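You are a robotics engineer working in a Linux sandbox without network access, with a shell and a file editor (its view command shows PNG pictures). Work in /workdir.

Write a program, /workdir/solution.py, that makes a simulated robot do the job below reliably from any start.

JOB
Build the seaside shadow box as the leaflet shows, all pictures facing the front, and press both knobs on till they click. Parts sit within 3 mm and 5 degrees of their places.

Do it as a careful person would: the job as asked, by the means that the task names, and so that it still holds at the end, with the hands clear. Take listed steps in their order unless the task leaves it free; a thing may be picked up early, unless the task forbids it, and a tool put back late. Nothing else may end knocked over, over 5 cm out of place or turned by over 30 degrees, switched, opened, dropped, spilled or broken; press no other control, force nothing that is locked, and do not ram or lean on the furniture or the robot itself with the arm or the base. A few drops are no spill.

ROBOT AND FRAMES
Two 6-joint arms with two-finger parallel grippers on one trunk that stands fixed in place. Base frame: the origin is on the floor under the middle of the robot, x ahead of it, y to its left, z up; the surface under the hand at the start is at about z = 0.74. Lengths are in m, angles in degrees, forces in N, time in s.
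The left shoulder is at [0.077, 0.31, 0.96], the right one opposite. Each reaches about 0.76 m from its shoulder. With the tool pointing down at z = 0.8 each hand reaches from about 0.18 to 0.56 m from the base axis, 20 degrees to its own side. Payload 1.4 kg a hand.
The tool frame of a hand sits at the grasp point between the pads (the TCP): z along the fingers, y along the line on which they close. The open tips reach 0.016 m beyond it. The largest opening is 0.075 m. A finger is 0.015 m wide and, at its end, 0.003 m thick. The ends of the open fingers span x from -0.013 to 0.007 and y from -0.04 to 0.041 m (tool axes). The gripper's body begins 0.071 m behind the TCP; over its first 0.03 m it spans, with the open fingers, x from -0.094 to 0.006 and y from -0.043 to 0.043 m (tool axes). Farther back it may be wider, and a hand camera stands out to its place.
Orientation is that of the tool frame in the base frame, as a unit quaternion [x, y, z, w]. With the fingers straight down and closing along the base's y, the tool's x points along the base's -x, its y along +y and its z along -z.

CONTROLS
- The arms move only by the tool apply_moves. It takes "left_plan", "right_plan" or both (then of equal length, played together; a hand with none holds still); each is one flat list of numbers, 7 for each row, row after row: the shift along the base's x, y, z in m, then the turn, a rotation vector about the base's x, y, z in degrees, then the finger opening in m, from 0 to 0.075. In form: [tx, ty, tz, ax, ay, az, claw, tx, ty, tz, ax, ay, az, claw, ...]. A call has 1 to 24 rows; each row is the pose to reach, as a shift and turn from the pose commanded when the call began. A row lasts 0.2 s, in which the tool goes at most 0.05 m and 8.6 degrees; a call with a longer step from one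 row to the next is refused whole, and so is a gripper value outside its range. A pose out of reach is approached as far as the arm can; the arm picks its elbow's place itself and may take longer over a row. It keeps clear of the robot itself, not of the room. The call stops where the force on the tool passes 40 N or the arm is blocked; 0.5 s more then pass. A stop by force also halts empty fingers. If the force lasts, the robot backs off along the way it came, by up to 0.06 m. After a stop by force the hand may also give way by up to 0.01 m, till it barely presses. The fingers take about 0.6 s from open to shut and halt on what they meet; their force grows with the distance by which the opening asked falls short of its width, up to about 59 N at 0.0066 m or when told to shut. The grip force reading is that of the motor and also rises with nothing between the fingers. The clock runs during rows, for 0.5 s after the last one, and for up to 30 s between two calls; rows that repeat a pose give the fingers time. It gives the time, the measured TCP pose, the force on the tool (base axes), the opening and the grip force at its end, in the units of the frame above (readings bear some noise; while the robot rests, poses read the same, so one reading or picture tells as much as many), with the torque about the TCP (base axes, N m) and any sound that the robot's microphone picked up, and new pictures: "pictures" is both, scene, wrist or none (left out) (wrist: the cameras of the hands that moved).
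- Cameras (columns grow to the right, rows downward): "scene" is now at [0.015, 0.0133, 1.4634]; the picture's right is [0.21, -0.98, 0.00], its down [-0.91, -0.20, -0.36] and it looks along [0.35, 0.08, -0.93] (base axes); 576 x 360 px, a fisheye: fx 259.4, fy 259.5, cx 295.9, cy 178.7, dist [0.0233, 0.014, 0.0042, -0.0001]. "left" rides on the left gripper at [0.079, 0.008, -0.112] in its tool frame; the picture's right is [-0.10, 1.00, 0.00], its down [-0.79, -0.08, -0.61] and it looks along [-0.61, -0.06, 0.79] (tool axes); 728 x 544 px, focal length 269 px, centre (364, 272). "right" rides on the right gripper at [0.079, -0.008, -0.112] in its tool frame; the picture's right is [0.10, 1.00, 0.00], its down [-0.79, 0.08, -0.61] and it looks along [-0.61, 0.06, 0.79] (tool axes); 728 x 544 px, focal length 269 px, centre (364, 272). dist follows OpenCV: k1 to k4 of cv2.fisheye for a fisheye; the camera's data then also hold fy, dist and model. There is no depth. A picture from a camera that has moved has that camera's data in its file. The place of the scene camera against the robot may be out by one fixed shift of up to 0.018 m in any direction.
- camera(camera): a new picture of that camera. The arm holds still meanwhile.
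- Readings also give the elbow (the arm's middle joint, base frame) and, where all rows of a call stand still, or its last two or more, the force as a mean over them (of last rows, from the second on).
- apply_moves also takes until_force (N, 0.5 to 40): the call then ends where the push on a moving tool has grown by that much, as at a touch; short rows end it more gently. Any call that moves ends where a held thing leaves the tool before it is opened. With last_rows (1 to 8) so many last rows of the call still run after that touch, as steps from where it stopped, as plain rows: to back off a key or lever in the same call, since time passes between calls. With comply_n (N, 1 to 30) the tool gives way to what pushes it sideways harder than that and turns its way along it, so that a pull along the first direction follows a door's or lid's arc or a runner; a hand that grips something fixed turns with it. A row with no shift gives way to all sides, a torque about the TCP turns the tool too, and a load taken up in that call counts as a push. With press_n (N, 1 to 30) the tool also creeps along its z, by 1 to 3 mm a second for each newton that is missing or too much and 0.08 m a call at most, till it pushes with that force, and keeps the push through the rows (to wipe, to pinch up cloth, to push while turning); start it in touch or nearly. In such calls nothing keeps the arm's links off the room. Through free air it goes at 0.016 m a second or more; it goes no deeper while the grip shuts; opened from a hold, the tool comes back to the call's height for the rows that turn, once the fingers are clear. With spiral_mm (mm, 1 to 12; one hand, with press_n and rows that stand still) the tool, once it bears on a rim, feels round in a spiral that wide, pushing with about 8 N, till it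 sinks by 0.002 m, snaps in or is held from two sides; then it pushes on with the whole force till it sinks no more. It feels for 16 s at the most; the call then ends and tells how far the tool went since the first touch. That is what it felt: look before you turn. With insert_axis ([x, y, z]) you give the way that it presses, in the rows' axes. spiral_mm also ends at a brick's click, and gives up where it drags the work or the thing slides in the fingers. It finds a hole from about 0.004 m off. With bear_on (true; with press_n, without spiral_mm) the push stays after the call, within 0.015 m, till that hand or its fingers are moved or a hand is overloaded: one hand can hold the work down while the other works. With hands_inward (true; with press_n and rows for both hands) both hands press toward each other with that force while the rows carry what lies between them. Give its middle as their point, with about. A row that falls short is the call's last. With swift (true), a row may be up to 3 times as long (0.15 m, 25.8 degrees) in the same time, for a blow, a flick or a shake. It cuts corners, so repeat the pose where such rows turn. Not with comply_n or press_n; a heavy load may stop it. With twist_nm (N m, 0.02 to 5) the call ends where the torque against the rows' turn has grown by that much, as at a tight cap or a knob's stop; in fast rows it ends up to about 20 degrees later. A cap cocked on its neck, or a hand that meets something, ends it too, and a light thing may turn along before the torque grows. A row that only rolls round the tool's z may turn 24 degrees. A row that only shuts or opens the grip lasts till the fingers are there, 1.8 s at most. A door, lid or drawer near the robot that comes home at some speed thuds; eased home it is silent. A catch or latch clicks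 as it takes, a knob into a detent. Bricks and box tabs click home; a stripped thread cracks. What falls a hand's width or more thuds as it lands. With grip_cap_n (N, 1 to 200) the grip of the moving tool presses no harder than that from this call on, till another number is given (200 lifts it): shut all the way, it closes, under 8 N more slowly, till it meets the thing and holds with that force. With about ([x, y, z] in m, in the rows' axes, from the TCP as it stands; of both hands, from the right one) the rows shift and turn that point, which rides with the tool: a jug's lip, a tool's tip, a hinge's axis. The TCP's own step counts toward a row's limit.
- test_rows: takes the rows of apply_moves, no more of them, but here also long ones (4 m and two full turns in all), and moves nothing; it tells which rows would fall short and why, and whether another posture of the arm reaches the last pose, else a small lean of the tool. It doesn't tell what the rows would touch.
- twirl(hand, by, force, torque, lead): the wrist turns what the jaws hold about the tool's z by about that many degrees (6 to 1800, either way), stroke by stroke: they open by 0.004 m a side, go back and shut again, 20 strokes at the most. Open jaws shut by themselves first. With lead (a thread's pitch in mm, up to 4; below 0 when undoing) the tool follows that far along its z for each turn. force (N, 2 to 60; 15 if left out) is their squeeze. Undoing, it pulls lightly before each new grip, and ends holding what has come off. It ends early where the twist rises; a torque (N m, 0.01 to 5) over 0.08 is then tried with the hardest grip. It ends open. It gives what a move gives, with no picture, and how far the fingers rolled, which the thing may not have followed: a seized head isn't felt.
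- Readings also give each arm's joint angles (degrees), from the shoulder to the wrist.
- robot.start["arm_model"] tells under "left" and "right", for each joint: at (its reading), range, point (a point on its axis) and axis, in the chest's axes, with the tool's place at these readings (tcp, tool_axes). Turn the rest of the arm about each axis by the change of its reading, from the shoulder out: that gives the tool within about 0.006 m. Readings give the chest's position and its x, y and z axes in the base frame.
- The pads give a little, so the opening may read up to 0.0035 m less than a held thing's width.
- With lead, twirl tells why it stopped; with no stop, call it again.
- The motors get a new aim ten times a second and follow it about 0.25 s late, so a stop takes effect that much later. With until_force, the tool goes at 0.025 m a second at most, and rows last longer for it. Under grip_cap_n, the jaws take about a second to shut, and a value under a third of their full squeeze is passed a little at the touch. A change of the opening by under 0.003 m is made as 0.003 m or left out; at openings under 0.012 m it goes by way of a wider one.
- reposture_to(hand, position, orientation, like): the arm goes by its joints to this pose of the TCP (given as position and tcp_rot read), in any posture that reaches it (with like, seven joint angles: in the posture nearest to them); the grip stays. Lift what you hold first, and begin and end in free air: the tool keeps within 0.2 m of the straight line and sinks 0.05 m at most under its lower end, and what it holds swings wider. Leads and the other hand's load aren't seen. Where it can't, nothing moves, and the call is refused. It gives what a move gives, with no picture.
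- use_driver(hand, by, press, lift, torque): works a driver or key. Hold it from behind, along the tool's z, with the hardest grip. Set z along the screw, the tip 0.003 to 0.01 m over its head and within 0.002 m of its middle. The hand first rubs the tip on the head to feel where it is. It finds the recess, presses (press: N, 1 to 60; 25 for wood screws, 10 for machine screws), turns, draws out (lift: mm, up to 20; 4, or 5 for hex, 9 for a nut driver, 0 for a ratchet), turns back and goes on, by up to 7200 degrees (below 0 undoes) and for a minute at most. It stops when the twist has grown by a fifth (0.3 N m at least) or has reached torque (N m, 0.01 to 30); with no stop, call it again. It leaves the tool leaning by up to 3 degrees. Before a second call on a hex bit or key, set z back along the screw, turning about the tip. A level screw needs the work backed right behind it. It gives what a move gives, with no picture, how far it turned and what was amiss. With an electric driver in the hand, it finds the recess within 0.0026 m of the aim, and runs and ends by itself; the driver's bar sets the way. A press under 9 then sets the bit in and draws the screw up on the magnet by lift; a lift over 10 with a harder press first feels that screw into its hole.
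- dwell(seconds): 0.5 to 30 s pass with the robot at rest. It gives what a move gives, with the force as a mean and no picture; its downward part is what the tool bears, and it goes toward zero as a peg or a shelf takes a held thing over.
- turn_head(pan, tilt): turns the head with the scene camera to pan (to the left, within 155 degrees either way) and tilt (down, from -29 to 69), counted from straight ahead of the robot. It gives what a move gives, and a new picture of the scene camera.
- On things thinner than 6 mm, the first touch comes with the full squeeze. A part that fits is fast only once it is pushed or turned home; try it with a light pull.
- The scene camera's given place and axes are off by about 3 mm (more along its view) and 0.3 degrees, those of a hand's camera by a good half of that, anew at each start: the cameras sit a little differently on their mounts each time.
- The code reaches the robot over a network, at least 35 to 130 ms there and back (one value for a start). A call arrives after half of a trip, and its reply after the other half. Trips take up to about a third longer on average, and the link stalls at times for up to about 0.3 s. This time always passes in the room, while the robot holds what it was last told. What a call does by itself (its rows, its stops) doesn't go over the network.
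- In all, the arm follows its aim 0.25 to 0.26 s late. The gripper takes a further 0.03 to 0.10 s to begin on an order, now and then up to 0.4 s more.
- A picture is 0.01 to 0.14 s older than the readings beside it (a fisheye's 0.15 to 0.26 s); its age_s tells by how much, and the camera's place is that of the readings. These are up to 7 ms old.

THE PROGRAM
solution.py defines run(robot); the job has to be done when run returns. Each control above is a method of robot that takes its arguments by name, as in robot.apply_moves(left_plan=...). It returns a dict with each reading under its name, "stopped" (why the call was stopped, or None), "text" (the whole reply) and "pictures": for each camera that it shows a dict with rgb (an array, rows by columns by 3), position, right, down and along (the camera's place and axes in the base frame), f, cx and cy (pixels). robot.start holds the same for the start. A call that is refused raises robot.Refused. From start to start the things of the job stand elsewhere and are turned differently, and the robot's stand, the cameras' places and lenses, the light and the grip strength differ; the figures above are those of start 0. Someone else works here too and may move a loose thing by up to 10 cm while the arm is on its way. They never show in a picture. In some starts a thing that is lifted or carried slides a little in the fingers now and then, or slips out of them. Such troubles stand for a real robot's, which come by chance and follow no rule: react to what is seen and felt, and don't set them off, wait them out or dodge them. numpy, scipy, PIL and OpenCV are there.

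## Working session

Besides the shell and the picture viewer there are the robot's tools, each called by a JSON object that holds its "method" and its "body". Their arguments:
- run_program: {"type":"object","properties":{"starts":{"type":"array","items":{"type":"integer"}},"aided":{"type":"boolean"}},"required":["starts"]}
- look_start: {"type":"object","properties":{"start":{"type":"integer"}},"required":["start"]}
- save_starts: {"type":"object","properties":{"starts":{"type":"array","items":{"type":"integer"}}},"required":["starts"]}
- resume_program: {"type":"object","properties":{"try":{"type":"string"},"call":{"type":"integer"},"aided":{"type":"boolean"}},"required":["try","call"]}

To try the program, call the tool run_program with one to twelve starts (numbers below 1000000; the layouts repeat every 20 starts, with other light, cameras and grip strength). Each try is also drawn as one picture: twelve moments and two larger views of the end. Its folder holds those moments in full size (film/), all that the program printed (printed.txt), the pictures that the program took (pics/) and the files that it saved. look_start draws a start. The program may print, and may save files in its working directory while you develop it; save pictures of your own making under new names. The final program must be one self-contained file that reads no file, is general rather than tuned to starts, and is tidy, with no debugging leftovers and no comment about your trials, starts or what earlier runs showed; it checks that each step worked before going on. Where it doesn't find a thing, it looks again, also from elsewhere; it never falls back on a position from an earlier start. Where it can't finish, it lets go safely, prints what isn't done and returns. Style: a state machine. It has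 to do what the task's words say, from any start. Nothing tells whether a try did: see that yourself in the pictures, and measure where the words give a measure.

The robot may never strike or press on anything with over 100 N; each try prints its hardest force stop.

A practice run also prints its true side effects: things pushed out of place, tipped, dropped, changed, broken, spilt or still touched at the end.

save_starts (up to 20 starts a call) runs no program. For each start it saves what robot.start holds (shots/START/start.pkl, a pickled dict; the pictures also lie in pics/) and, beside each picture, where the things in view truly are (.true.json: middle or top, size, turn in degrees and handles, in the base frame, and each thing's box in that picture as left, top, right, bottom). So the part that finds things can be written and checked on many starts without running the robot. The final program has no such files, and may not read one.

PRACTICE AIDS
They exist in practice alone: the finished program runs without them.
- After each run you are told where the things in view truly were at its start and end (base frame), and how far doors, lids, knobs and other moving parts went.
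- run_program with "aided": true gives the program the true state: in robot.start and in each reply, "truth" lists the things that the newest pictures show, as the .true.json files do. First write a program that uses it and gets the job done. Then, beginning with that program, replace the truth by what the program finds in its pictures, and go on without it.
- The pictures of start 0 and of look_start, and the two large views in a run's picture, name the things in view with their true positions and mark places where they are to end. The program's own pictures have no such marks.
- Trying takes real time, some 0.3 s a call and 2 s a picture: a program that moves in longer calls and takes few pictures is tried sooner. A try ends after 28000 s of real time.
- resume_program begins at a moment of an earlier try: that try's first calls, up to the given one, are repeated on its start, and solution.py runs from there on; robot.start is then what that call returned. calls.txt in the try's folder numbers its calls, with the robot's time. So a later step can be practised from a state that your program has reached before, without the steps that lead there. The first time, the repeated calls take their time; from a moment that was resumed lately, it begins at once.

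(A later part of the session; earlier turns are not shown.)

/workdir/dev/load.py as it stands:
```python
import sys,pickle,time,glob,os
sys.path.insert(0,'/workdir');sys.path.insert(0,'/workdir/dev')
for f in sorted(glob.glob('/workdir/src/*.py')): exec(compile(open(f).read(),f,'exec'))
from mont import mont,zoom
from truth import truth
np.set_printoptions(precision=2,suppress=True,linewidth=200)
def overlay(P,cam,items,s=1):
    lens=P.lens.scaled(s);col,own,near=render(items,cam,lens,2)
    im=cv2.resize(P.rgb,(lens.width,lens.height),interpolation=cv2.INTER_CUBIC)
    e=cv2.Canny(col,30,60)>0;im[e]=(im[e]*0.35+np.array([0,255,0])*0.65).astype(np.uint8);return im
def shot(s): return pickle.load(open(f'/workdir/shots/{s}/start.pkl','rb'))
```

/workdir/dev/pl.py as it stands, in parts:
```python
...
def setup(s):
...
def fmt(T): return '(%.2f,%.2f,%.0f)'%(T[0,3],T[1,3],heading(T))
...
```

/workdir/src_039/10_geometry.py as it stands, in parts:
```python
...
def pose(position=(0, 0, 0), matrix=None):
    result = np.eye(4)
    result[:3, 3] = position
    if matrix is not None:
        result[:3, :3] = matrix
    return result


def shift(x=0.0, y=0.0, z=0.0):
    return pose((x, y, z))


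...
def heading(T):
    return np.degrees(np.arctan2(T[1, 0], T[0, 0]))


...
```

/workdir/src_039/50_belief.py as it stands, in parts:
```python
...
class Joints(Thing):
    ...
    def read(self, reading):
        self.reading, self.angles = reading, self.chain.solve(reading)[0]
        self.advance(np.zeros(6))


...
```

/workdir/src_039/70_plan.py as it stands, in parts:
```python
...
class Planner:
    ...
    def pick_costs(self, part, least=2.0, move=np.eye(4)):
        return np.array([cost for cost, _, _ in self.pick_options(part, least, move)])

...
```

```bash
cd /workdir; python3 - <<'EOF'
exec(open('/workdir/dev/pl.py').read().split("if __name__")[0])
for n in (2,7,5,3,1004,1009,1022,1027,1092):
    kit,arms,pl=setup(n);p=kit.parts[0]
    print(n,'surf',fmt(p.pose()),p.pose()[:2,3].round(3).tolist(),'lid',kit.lid.pose()[:2,3].round(3).tolist(),round(heading(kit.lid.pose())),arms['left'].joints.offsets,arms['right'].joints.offsets)
    for q in (p,kit.lid):
        print('    ',q.name,[ '%.1f'%pl.pick_costs(q,l,shift(x=d)).min() for l in (2,7,11) for d in (0,.02,.04)])
EOF
```

```text
2 surf (0.23,0.25,-88) [0.231, 0.247] lid [0.294, -0.301] -179 [0. 0. 0. 0. 0. 0.] [0. 0. 0. 0. 0. 0.]
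     surf ['9.1', '8.5', '8.1', '9.1', '8.5', '8.1', 'inf', '8.5', '8.1']
     top frame ['7.0', '6.9', '6.8', '7.0', '6.9', '6.8', '7.0', '6.9', '6.8']
7 surf (0.23,0.31,-87) [0.232, 0.314] lid [0.238, -0.275] 172 [0. 0. 0. 0. 0. 0.] [0. 0. 0. 0. 0. 0.]
     surf ['9.3', '8.6', '8.2', '9.3', '8.6', '8.2', 'inf', '8.6', '8.2']
     top frame ['7.4', '7.2', '7.0', '7.4', '7.2', '7.0', '7.4', '7.2', '7.0']
5 surf (0.28,0.32,-91) [0.279, 0.317] lid [0.251, -0.322] 96 [0. 0. 0. 0. 0. 0.] [0. 0. 0. 0. 0. 0.]
     surf ['8.1', '7.9', '7.8', '8.1', '7.9', '7.8', '8.1', '7.9', '7.8']
     top frame ['2.2', '1.9', '1.8', '2.2', '1.9', '1.8', '2.2', '1.9', '1.8']
3 surf (0.29,0.25,-89) [0.293, 0.251] lid [0.26, -0.4] -23 [0. 0. 0. 0. 0. 0.] [0. 0. 0. 0. 0. 0.]
     surf ['7.9', '7.8', '7.7', '7.9', '7.8', '7.7', '7.9', '7.8', '7.7']
     top frame ['1.4', '1.3', '1.2', '1.4', '1.3', '1.2', '1.4', '1.3', '1.2']
1004 surf (0.21,0.23,-89) [0.211, 0.232] lid [0.241, -0.39] 174 [-0.28 -0.05 -0.17 -0.44  1.84 -1.57] [-0.41 -0.04 -0.43 -1.11 -0.09  3.72]
     surf ['inf', 'inf', 'inf', 'inf', 'inf', 'inf', 'inf', 'inf', 'inf']
     top frame ['1.6', '1.5', '1.4', '1.6', '1.5', '1.4', '1.6', '1.5', '1.4']
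1009 surf (0.22,0.26,-86) [0.215, 0.264] lid [0.24, -0.331] -172 [-0.68  0.16 -0.07 -3.05  1.   -3.75] [-0.17 -0.29  0.68  4.6  -4.26  2.41]
     surf ['inf', 'inf', 'inf', 'inf', 'inf', 'inf', 'inf', 'inf', 'inf']
     top frame ['2.1', '1.8', '1.6', '2.1', '1.8', '1.6', '2.1', '1.8', '1.6']
1022 surf (0.23,0.42,-90) [0.227, 0.423] lid [0.18, -0.228] 79 [ 0.64  0.13  0.12 -2.7  -1.59 -1.11] [ 0.54  0.44 -0.59 -0.7  -1.68 -1.95]
     surf ['8.2', '8.0', '7.9', '8.2', '8.0', '7.9', '8.2', '8.0', '7.9']
     top frame ['inf', 'inf', 'inf', 'inf', 'inf', 'inf', 'inf', 'inf', 'inf']
1027 surf (0.23,0.30,-85) [0.226, 0.297] lid [0.219, -0.281] -18 [ 0.09 -0.03 -0.15  3.03 -2.83  5.39] [-0.38  0.17  0.25  1.    1.19 -2.18]
     surf ['10.8', '9.2', '8.5', 'inf', '9.2', '8.5', 'inf', 'inf', '8.5']
     top frame ['2.9', '2.7', '2.6', '2.9', '2.7', '2.6', '2.9', '2.7', '2.6']
1092 surf (0.22,0.33,-90) [0.223, 0.326] lid [0.233, -0.351] -146 [ 0.8  -0.1  -0.04  6.16 -3.03  5.93] [-0.07  0.02 -0.15 -2.19  0.49  3.67]
     surf ['15.0', '10.5', '9.1', 'inf', 'inf', '9.1', 'inf', 'inf', 'inf']
     top frame ['1.8', '1.6', '1.5', '1.8', '1.6', '1.5', '1.8', '1.6', '1.5']
```

```bash
cd /workdir && wc -l src/*.py && diff -r src src_039 && echo same; awk 'length>120' src/*.py | head; cat build.sh
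```

```text
     9 src/00_head.py
    93 src/10_geometry.py
    76 src/15_chain.py
   170 src/20_render.py
   204 src/30_track.py
   270 src/40_parts.py
   137 src/50_belief.py
   215 src/55_view.py
   280 src/60_arm.py
   182 src/65_kit.py
   347 src/70_plan.py
    86 src/72_fitting.py
   280 src/75_crew.py
   406 src/80_job.py
  2755 total
same
#!/bin/bash
# usage: build.sh [extra dev files]
cd /workdir; cat src/*.py "$@" > solution.py; python3 -m py_compile solution.py && wc -l solution.py
```

```bash
cd /workdir && cat src/00_head.py src/10_geometry.py src/15_chain.py
```

```text
"""Builds the seaside shadow box with two soft arms, guided by the hand cameras."""
import contextlib
import itertools
import operator

import cv2
import numpy as np
from scipy.spatial.transform import Rotation

# ---------------------------------------------------------------------------
# Poses (4 x 4 matrices; lengths in m, angles in degrees unless said otherwise)
# ---------------------------------------------------------------------------
MM = 0.001
by_first = operator.itemgetter(0)


def rotation(vector):
    """Rotation matrix of a rotation vector in radians."""
    return cv2.Rodrigues(np.asarray(vector, float))[0]


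def rotation_vector(matrix):
    """Rotation vector, in radians, of a rotation matrix."""
    return Rotation.from_matrix(matrix[:3, :3]).as_rotvec()


def pose(position=(0, 0, 0), matrix=None):
    result = np.eye(4)
    result[:3, 3] = position
    if matrix is not None:
        result[:3, :3] = matrix
    return result


def shift(x=0.0, y=0.0, z=0.0):
    return pose((x, y, z))


def turn(axis, degrees):
    return pose(matrix=rotation(np.radians(degrees) * np.eye(3)["xyz".index(axis)]))


def inverse(T):
    return pose(-T[:3, :3].T @ T[:3, 3], T[:3, :3].T)


def apply(T, points):
    return np.asarray(points, float) @ T[:3, :3].T + T[:3, 3]


def nudge(step):
    """The pose of a small step: three shifts, then a rotation vector in radians."""
    return pose(step[:3], rotation(step[3:]))


def step_of(T):
    return np.r_[T[:3, 3], rotation_vector(T)]


def cross_matrix(v):
    return np.array([[0, -v[2], v[1]], [v[2], 0, -v[0]], [-v[1], v[0], 0.0]])


def adjoint(T):
    """Carries a small step from the frame T into the frame that T is given in."""
    result = np.zeros((6, 6))
    result[:3, :3] = result[3:, 3:] = T[:3, :3]
    result[:3, 3:] = cross_matrix(T[:3, 3]) @ T[:3, :3]
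    return result


def heading(T):
    return np.degrees(np.arctan2(T[1, 0], T[0, 0]))


def tilt(T):
    return np.degrees(np.arccos(np.clip(T[2, 2], -1, 1)))


def wrap(degrees, period=360):
    return (degrees + period / 2) % period - period / 2


def arc_between(A, B):
    """The rotation vector, in radians, that turns the pose A into B."""
    return rotation_vector(B[:3, :3] @ A[:3, :3].T)


def blend(A, B, share):
    """The pose that share of the way from A to B."""
    return pose(A[:3, 3] + share * (B[:3, 3] - A[:3, 3]), rotation(share * arc_between(A, B)) @ A[:3, :3])


def gap(A, B):
    """Distance (m) and angle (degrees) between two poses."""
    return np.linalg.norm(A[:3, 3] - B[:3, 3]), np.degrees(np.linalg.norm(arc_between(A, B)))


def within(A, B, distance, degrees):
    return np.less(gap(A, B), (distance, degrees)).all()


# ---------------------------------------------------------------------------
# Arm kinematics
# ---------------------------------------------------------------------------
JOINTS = [0, 1, 3, 4, 5, 6]


def spins(axis, radians):
    """Rotation matrices about one axis, one for each angle."""
    K = cross_matrix(axis)
    radians = np.asarray(radians)[..., None, None]
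    return np.eye(3) + np.sin(radians) * K + (1 - np.cos(radians)) * (K @ K)


def swing(axis, a, b):
    """The angle about the axis, in radians, that takes direction a toward direction b."""
    return np.arctan2(np.cross(a, b) @ axis, (a * b).sum(-1) - (a @ axis) * (b @ axis))


class Chain:
    """One arm: a swivel, three parallel hinges, and a wrist whose two axes meet."""

    def __init__(self, start, side):
        model, chest = start["arm_model"][side], pose(start["chest position"], np.array(start["chest axes"]).T)
        self.rest, self.limits = np.array(model["at"])[JOINTS], np.array(model["range"])[JOINTS]
        self.points = apply(chest, model["point"])[JOINTS]
        self.axes = np.array(model["axis"])[JOINTS] @ chest[:3, :3].T
        self.axes /= np.linalg.norm(self.axes, axis=1)[:, None]
        self.tool = chest @ pose(model["tcp"], Rotation.from_matrix(np.array(model["tool_axes"]).T).as_matrix())
        self.wrist = self.points[5] + self.axes[5] * ((self.points[4] - self.points[5]) @ self.axes[5])

    def forward(self, angles):
        """The tool's pose, each joint's place, and the tool's step (own frame) for a radian of each joint."""
        T, places, axes = np.eye(4), [], []
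        for point, axis, angle in zip(self.points, self.axes, np.radians(angles - self.rest)):
            places.append(apply(T, point))
            axes.append(T[:3, :3] @ axis)
            R = rotation(axis * angle)
            T = T @ pose(point - R @ point, R)
        T, places, axes = T @ self.tool, np.array(places), np.array(axes)
        return T, places, np.vstack([(np.cross(axes, T[:3, 3] - places) @ T[:3, :3]).T, (axes @ T[:3, :3]).T])

    def to_wrist(self, poses):
        """The way from the swivel to the wrist, at tool poses."""
        return poses[..., :3, :3] @ apply(inverse(self.tool), self.wrist) + poses[..., :3, 3] - self.points[0]

    def radius(self, poses):
        """How far the wrist is from the swivel's axis, near which the arm cannot be steered."""
        return np.linalg.norm(self.to_wrist(poses)[..., :2], axis=-1)

    def solve(self, poses, offsets=0.0):
        """Joint angles (less offsets) for tool poses, and the degrees to spare (below 0: out of reach)."""
        poses = np.asarray(poses)
        swivel, hinge, _, _, bend, roll = self.axes
        base, shoulder, elbow, knuckle = self.points[:4]
        wrist = self.to_wrist(poses)
        first = swing(swivel, self.wrist - base, wrist)
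        back = spins(swivel, -first)
        rest = back @ poses[..., :3, :3] @ self.tool[:3, :3].T
        pointing = rest @ roll
        a, b = hinge @ roll, hinge @ np.cross(bend, roll)
        fifth = np.sign(b) * (np.arcsin(np.clip(pointing @ hinge, -1, 1)) - np.arcsin(a))
        pitch = swing(hinge, spins(bend, fifth) @ roll, pointing)
        sixth = swing(roll, bend, spins(bend, -fifth) @ spins(hinge, -pitch) @ rest @ bend)
        span = (back @ wrist[..., None])[..., 0] + base - spins(hinge, pitch) @ (self.wrist - knuckle) - shoulder
        upper, fore = elbow - shoulder, knuckle - elbow
        sizes = np.linalg.norm(upper), np.linalg.norm(fore)
        cosine = ((span ** 2).sum(-1) - sizes[0] ** 2 - sizes[1] ** 2) / (2 * sizes[0] * sizes[1])
        third = np.arccos(np.clip(cosine, -1, 1)) - swing(hinge, upper, fore)
        second = swing(hinge, upper + spins(hinge, third) @ fore, span)
        angles = np.stack([first, second, third, pitch - second - third, fifth, sixth], -1)
        middle, half = self.limits.mean(1), np.ptp(self.limits, axis=1) / 2
        away = wrap(self.rest + np.degrees(angles) - offsets - middle)
        spare = (half - np.maximum(np.abs(away), np.abs(away + offsets))).min(-1)
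        return middle + away, np.minimum(spare, np.minimum((0.97 - cosine) * 100, (self.radius(poses) - 0.13) * 200))
```

```bash
cd /workdir && cat src/20_render.py src/30_track.py
```

```text
# ---------------------------------------------------------------------------
# Meshes and a small renderer
# ---------------------------------------------------------------------------
class Mesh:
    """Convex, flat-coloured faces, and the boxes that bound them. Sizes are given in mm and kept in m."""

    def __init__(self):
        self.faces, self.colours, self.normals, self.shades, self.solids = [], [], [], [], []

    def fill(self, corners):
        low, high = np.min(corners, 0) * MM, np.max(corners, 0) * MM
        self.solids.append((shift(*(low + high) / 2), (high - low) / 2))
        return self

    def face(self, corners, colour, outward, shade=None):
        corners = np.array(corners, float) * MM
        normal = np.cross(corners - corners.mean(0), np.roll(corners, -1, 0) - corners.mean(0)).sum(0)
        size = np.linalg.norm(normal)
        if size > 1e-12:
            self.faces.append(corners)
            self.normals.append(normal / size * (1 if normal @ outward >= 0 else -1))
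            self.colours.append(colour)
            self.shades.append(np.nan if shade is None else shade)
        return self

    def loft(self, first, second, colour, ends=(True, True)):
        """The convex solid between two rings of corners. An end may have a colour of its own."""
        first, second = np.array(first, float), np.array(second, float)
        middle = (first.mean(0) + second.mean(0)) / 2
        for k in range(len(first)):
            quad = np.array([first[k - 1], first[k], second[k], second[k - 1]])
            self.face(quad, colour, quad.mean(0) - middle)
        for ring, end in zip((first, second), ends):
            if end:
                self.face(ring, colour if end is True else end, ring.mean(0) - middle)
        return self.fill(np.vstack([first, second]))

    def block(self, xs, ys, zs, colour, top=True):
        ring = [(xs[0], ys[0]), (xs[1], ys[0]), (xs[1], ys[1]), (xs[0], ys[1])]
        return self.loft([(x, y, zs[0]) for x, y in ring], [(x, y, zs[1]) for x, y in ring], colour, (True, top))

    def drum(self, x, y, zs, radii, colour, top=True):
        rings = [[(x + u, y + v, z) for u, v in disc(0, 0, r)] for z, r in zip(zs, radii)]
        return self.loft(*rings, colour, (False, top))

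    def add(self, other, T=np.eye(4)):
        self.faces += [apply(T, face) for face in other.faces]
        self.normals += [T[:3, :3] @ normal for normal in other.normals]
        self.colours += other.colours
        self.shades += other.shades
        self.solids += [(T @ middle, half) for middle, half in other.solids]
        return self

    def skin(self, spacing=0.016):
        """Points on the outsides of the bounding boxes."""
        points = []
        for middle, half in self.solids:
            grid = np.stack(np.meshgrid(*(np.linspace(-h, h, 2 + int(2 * h / spacing)) for h in half)), -1)
            points.append(apply(middle, grid[(np.abs(grid) > half - 1e-9).sum(-1) >= 2]))
        return np.vstack(points)

    def footprint(self):
        """The corners of the rectangle on which the mesh stands."""
        low, high = self.packed().corners.min(0), self.corners.max(0)
        return np.array([(low[0], low[1], 0), (high[0], low[1], 0), (high[0], high[1], 0), (low[0], high[1], 0)])

    def size(self):
        return np.ptp(self.packed().corners, axis=0).max()

    def packed(self):
        if getattr(self, "count", None) != len(self.faces):
            self.count = len(self.faces)
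            self.corners = np.vstack(self.faces)
            self.starts = np.cumsum([0] + [len(face) for face in self.faces])
            self.table = np.array(self.normals), np.array(self.colours, float), np.array(self.shades)
        return self


def disc(x, y, radius, count=16):
    angles = np.arange(count) * 2 * np.pi / count
    return np.c_[x + radius * np.cos(angles), y + radius * np.sin(angles)]


class Lens:
    """A pinhole camera's focal length, centre and picture size, in pixels."""

    def __init__(self, f, cx, cy, width, height):
        self.f, self.cx, self.cy, self.width, self.height = f, cx, cy, width, height

    def project(self, points):
        points = np.atleast_2d(points)
        return points[:, :2] / np.maximum(points[:, 2:], 1e-3) * self.f + (self.cx, self.cy)

    def rays(self, pixels):
        pixels = np.atleast_2d(pixels)
        return np.c_[(pixels - (self.cx, self.cy)) / self.f, np.ones(len(pixels))]

    def scaled(self, factor):
        return Lens(self.f * factor, (self.cx + 0.5) * factor - 0.5, (self.cy + 0.5) * factor - 0.5,
                    int(self.width * factor), int(self.height * factor))

    def cropped(self, x0, y0, x1, y1):
        return Lens(self.f, self.cx - x0, self.cy - y0, x1 - x0, y1 - y0)


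def clip_near(corners, near=0.012):
    kept = []
    for a, b in zip(corners, np.roll(corners, -1, 0)):
        if a[2] >= near:
            kept.append(a)
        if (a[2] >= near) != (b[2] >= near):
            kept.append(a + (b - a) * (near - a[2]) / (b[2] - a[2]))
    return np.array(kept)


def render(items, camera, lens, fine=2):
    """Draws (mesh, pose) items from a camera pose, fine times oversampled.

    Gives the colour picture, and for each of its pixels the nearest item within it
    (-1 for the table) and that item's inverse depth.
    """
    big = lens.scaled(fine)
    nearness = np.zeros((big.height, big.width), np.float32)
    index = np.zeros(nearness.shape, np.int32)
    xs = ((np.arange(big.width) - big.cx) / big.f).astype(np.float32)
    ys = ((np.arange(big.height) - big.cy) / big.f).astype(np.float32)
    palette, owners = [np.array([TABLE_COLOUR], float)], [-1]
    to_camera = inverse(camera)
    for number, (mesh, T) in enumerate(items):
        normals, colours, shades = mesh.packed().table
        upward = np.clip(normals @ T[2, :3], 0, 1)
        palette.append(colours * np.where(np.isnan(shades), 0.66 + 0.34 * upward, shades)[:, None])
        local = to_camera @ T
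        points = apply(local, mesh.corners)
        normals = normals @ local[:3, :3].T
        firsts = mesh.starts[:-1]
        offsets = (normals * points[firsts]).sum(1)
        pixels = big.project(points)
        low, high = np.minimum.reduceat(pixels, firsts), np.maximum.reduceat(pixels, firsts)
        closest = np.minimum.reduceat(points[:, 2], firsts)
        inside = (high >= 0).all(1) & (low < (big.width, big.height)).all(1)
        ahead = np.maximum.reduceat(points[:, 2], firsts) > 0.012
        for k in np.flatnonzero((offsets < -1e-6) & ahead & (inside | (closest < 0.012))):
            span = slice(mesh.starts[k], mesh.starts[k + 1])
            outline = pixels[span] if closest[k] >= 0.012 else big.project(clip_near(points[span]))
            x0, y0 = np.maximum(np.ceil(outline.min(0)), 0).astype(int)
            x1, y1 = np.minimum(np.floor(outline.max(0)) + 1, (big.width, big.height)).astype(int)
            if x1 <= x0 or y1 <= y0:
                continue
            following = np.concatenate([outline[1:], outline[:1]])
            rise = following[:, 1] - outline[:, 1]
            along = (np.arange(y0, y1)[:, None] - outline[:, 1]) / np.where(rise == 0, 1e-12, rise)
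            crossing = outline[:, 0] + along * (following[:, 0] - outline[:, 0])
            met = (along >= 0) & (along <= 1)
            left = np.where(met, crossing, 1e9).min(1).astype(np.float32)[:, None]
            right = np.where(met, crossing, -1e9).max(1).astype(np.float32)[:, None]
            columns = np.arange(x0, x1, dtype=np.float32)
            a, b, c = (normals[k] / offsets[k]).astype(np.float32)
            here = (a * xs[x0:x1] + c) + (b * ys[y0:y1])[:, None]
            window = nearness[y0:y1, x0:x1]
            wins = (columns >= left) & (columns <= right) & (here > window)
            np.copyto(window, here, where=wins)
            np.copyto(index[y0:y1, x0:x1], len(owners) + k, where=wins)
        owners += [number] * len(offsets)
    size = (lens.width, lens.height)
    colour = cv2.resize(np.take(np.vstack(palette).astype(np.uint8), index, 0), size, interpolation=cv2.INTER_AREA)
    middle = slice(fine // 2, None, fine)
    return colour, np.take(np.array(owners, np.int16), index[middle, middle]), nearness[middle, middle]


# ---------------------------------------------------------------------------
# Comparing a rendered view with a real picture
# ---------------------------------------------------------------------------
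BEHIND = 0.85  # what has less than this share of a thing's nearness lies well behind it
CHANNELS = np.array([[0.33, 0.45, 0.22], [1.5, -1.5, 0.0], [-0.6, -0.6, 1.2]], np.float32)


def features(rgb, blur=0.7):
    """Log brightness and two log colour ratios: steps in them hardly depend on the light."""
    return cv2.transform(np.log(cv2.GaussianBlur(rgb.astype(np.float32), (0, 0), blur) + 14), CHANNELS)


def gradients(image):
    return (cv2.Sobel(image, cv2.CV_32F, 1, 0, scale=0.125), cv2.Sobel(image, cv2.CV_32F, 0, 1, scale=0.125))


def sample(image, x, y):
    return cv2.remap(image, x.astype(np.float32), y.astype(np.float32), cv2.INTER_LINEAR,
                     borderMode=cv2.BORDER_REPLICATE)


class Picture:
    """A pinhole picture, with its features at full, half and quarter size."""

    def __init__(self, rgb, lens):
        self.rgb, self.lens, self.levels = rgb, lens, {}

    def level(self, shrink):
        if shrink not in self.levels:
            lens = self.lens.scaled(1 / shrink)
            whole = self.rgb[:lens.height * shrink, :lens.width * shrink]
            small = cv2.resize(whole, (lens.width, lens.height), interpolation=cv2.INTER_AREA)
            self.levels[shrink] = lens, features(small)
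        return self.levels[shrink]


def camera_pose(shot):
    axes = np.array([shot["right"], shot["down"], shot["along"]]).T
    return pose(shot["position"], Rotation.from_matrix(axes).as_matrix())


def hand_picture(shot):
    height, width = shot["rgb"].shape[:2]
    return Picture(shot["rgb"], Lens(shot["f"], shot["cx"] - 0.5, shot["cy"] - 0.5, width, height))


def overhead_picture(shot):
    """The fisheye's picture as a pinhole camera in its place would take it, looking straight down; and that pose."""
    lens = Lens(320, 340, 400, 680, 380)
    overhead = pose(shot["position"], np.array([[0, -1, 0], [-1, 0, 0], [0, 0, -1.0]]))
    pixels = np.mgrid[:lens.height, :lens.width][::-1].reshape(2, -1).T
    rays = lens.rays(pixels) @ (inverse(camera_pose(shot)) @ overhead)[:3, :3].T
    radius = np.hypot(rays[:, 0], rays[:, 1]) + 1e-9
    angle = np.arctan2(radius, rays[:, 2])
    scale = angle * np.polyval([*shot["dist"][::-1], 1], angle ** 2) / radius
    x, y = (shot[centre] - 0.5 + shot[focal] * rays[:, k] * scale
            for k, (centre, focal) in enumerate((("cx", "f"), ("cy", "fy"))))
    maps = (values.reshape(lens.height, lens.width).astype(np.float32) for values in (x, y))
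    return Picture(cv2.remap(shot["rgb"], *maps, cv2.INTER_CUBIC, borderMode=cv2.BORDER_REPLICATE), lens), overhead


def window_round(items, camera, lens, margin):
    """The part of the picture in which the items lie, or None."""
    points = np.vstack([apply(inverse(camera) @ T, mesh.packed().corners) for mesh, T in items])
    if points[:, 2].max() < 0.02:
        return None
    pixels = lens.project(points)
    x0, y0 = np.maximum(pixels.min(0) - margin, 0).astype(int)
    x1, y1 = np.minimum(pixels.max(0) + margin, (lens.width, lens.height)).astype(int)
    return (x0, y0, x1, y1) if min(x1 - x0, y1 - y0) > 8 else None


class Edges:
    """Points on the edges of a rendered view, and how well the picture matches them when shifted.

    targets are the items whose edges count, others only stand in front or behind, and
    no point is used that a screen (a part of the robot) may hide.
    """
    STEP = 0.5

    def __init__(self, picture, camera, targets, others=(), screens=(), shrink=1, reach=4, most=500):
        lens, real = picture.level(shrink)
        self.count = 0
        window = window_round(targets, camera, lens, 8)
        if window is None:
            return
        crop = lens.cropped(*window)
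        colour, owner, nearness = render([*targets, *others, *screens], camera, crop, 2 if shrink < 4 else 3)
        drawn = features(colour)
        gx, gy = gradients(drawn)
        xx, xy, yy = (np.einsum("ijk,ijk->ij", a, b) for a, b in ((gx, gx), (gx, gy), (gy, gy)))
        strength = np.sqrt(xx + yy)
        usable = strength > 0.045
        screening = cv2.dilate(nearness * (owner >= len(targets) + len(others)), disc_kernel(max(2, 4 // shrink)))
        usable &= screening < BEHIND * cv2.dilate(nearness * (owner < len(targets)), np.ones((3, 3)))
        usable[:4] = usable[-4:] = usable[:, :4] = usable[:, -4:] = False
        v, u = np.nonzero(usable)
        if not len(u):
            return
        angle = 0.5 * np.arctan2(2 * xy[v, u], xx[v, u] - yy[v, u])
        normal = np.c_[np.cos(angle), np.sin(angle)]
        across = np.rint(normal).astype(int)
        ridge = ((strength[v, u] >= strength[v + across[:, 1], u + across[:, 0]])
                 & (strength[v, u] > strength[v - across[:, 1], u - across[:, 0]]))
        u, v, normal = u[ridge], v[ridge], normal[ridge]
        around = np.array([(0, 0), (1, 0), (-1, 0), (0, 1), (0, -1), (1, 1), (1, -1), (-1, 1), (-1, -1)])
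        us, vs = u[:, None] + around[:, 0], v[:, None] + around[:, 1]
        pick = np.arange(len(u)), nearness[vs, us].argmax(1)
        item, near = owner[vs, us][pick], nearness[vs, us][pick]
        chosen = []
        for number in range(len(targets)):
            own = np.flatnonzero(item == number)
            chosen.append(own[np.random.default_rng(0).permutation(len(own))[:most]])
        chosen = np.concatenate(chosen)
        self.count = len(chosen)
        if not self.count:
            return
        self.item, self.normal = item[chosen], normal[chosen]
        local = np.c_[u, v][chosen].astype(float)
        self.pixel = local + window[:2]
        self.point = crop.rays(local) / near[chosen, None]
        self.focal = lens.f
        self.shifts = np.arange(-reach, reach + 0.01, self.STEP)
        self._match(drawn, local, real, reach)

    def _slopes(self, image, pixels, half):
        """The change of the features across each edge, smoothed along it."""
        steps = np.arange(-half - self.STEP, half + self.STEP + 0.01, self.STEP)
        nx, ny = self.normal[:, :1], self.normal[:, 1:]
        values = sum(sample(image, pixels[:, :1] + nx * steps - ny * side, pixels[:, 1:] + ny * steps + nx * side)
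                     for side in (-1.2, 0, 1.2)) / 3
        return (values[:, 2:] - values[:, :-2]) / (2 * self.STEP)

    def _match(self, drawn, local, real, reach, half=3.0):
        """Scores each shift. Where the colours agree the brightness may step the wrong way, as it does in shadows."""
        taper = np.exp(-0.5 * (np.arange(-half, half + 0.01, self.STEP) / 2.0) ** 2).astype(np.float32)
        wanted, seen = self._slopes(drawn, local, half), self._slopes(real, self.pixel, half + reach)
        windows = np.lib.stride_tricks.sliding_window_view(seen, len(taper), 1)
        products = np.einsum("nsct,ntc->cns", windows, wanted * taper[:, None])
        light, colour = products[0], products[1] + products[2]
        product = colour + np.maximum(light, np.minimum(-0.7 * light, 2 * colour))
        energy = np.lib.stride_tricks.sliding_window_view((seen ** 2).sum(2), len(taper), 1) @ taper
        self.contrast = np.sqrt((wanted ** 2).sum(2) @ taper)
        floor = (0.22 * self.contrast[:, None]) ** 2 + 0.035 ** 2
        self.score = product / (self.contrast[:, None] * np.sqrt(energy + floor))

    def peaks(self, expected, spread):
        """For each point, the best match near the expected shift: its shift and its score."""
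        rows = np.arange(self.count)
        inner = self.score[:, 1:-1]
        summit = (inner >= self.score[:, :-2]) & (inner > self.score[:, 2:])
        merit = np.where(summit, inner - 0.15 * ((self.shifts[1:-1] - expected[:, None]) / spread) ** 2, -1e9)
        best = merit.argmax(1) + 1
        before, at, after = (self.score[rows, best + k] for k in (-1, 0, 1))
        fraction = np.clip(0.5 * (after - before) / np.maximum(2 * at - before - after, 1e-6), -1, 1)
        return self.shifts[best] + fraction * self.STEP, np.where(summit.any(1), at, 0)

    def solve(self, maps, blurs, prior, start, trusted):
        """The step that best lays the edges on the picture, given a prior (information, mean 0).

        For each target, maps holds its step in the camera's frame for a unit of each unknown,
        blurs the spread of that step which no picture removes, and trusted whether to use it.
        start is the step that the rendering already contains. Gives the whole step, the
        information that the picture adds, and each point's agreement from 0 to 1.
        """
        slopes = pixel_slopes(self.point, self.normal, self.focal)
        members = [np.flatnonzero(self.item == number) for number in range(len(maps))]
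        step, expected = np.zeros(len(start)), np.zeros(self.count)
        spread = max(self.shifts[-1] * 0.6, 1.0)
        for _ in range(9):
            found, score = self.peaks(expected, spread)
            agreement = np.clip((score - 0.3) / 0.4, 0, 1) / (1 + ((found - expected) / (0.8 * spread)) ** 2) ** 2
            weighted = slopes * (0.8 * agreement * np.minimum(self.contrast / 0.3, 1))[:, None]
            information, pull = np.zeros(prior.shape), -prior @ start
            for own, moves, blur, used in zip(members, maps, blurs, trusted):
                if used and len(own):
                    sharp = weighted[own].T @ slopes[own]
                    softened = moves.T @ np.linalg.inv(np.eye(6) + sharp @ blur)
                    information += softened @ sharp @ moves
                    pull += softened @ (weighted[own].T @ found[own])
            step = np.linalg.solve(information + prior, pull)
            expected = (slopes * (maps @ step)[self.item]).sum(1)
            spread = max(spread * 0.7, 0.9)
        return start + step, information, np.clip((score - 0.3) / 0.3, 0, 1) * (np.abs(found - expected) < 1.2)


def pixel_slopes(points, directions, focal):
    """How far points move along directions in the picture, in pixels, for a step in the camera's frame."""
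    x, y, z = np.atleast_2d(points).T
    nx, ny = np.asarray(directions, float).T
    by_shift = focal * np.c_[nx / z, ny / z, -(nx * x + ny * y) / z ** 2]
    return np.c_[by_shift, np.cross(points, by_shift)]


def disc_kernel(radius):
    return cv2.getStructuringElement(cv2.MORPH_ELLIPSE, (2 * radius + 1, 2 * radius + 1))


def direction_field(image):
    """Gradients scaled to about unit length wherever there is an edge."""
    field = np.dstack(gradients(image))
    return field / np.sqrt((field ** 2).sum(2, keepdims=True) + 0.06 ** 2)
```

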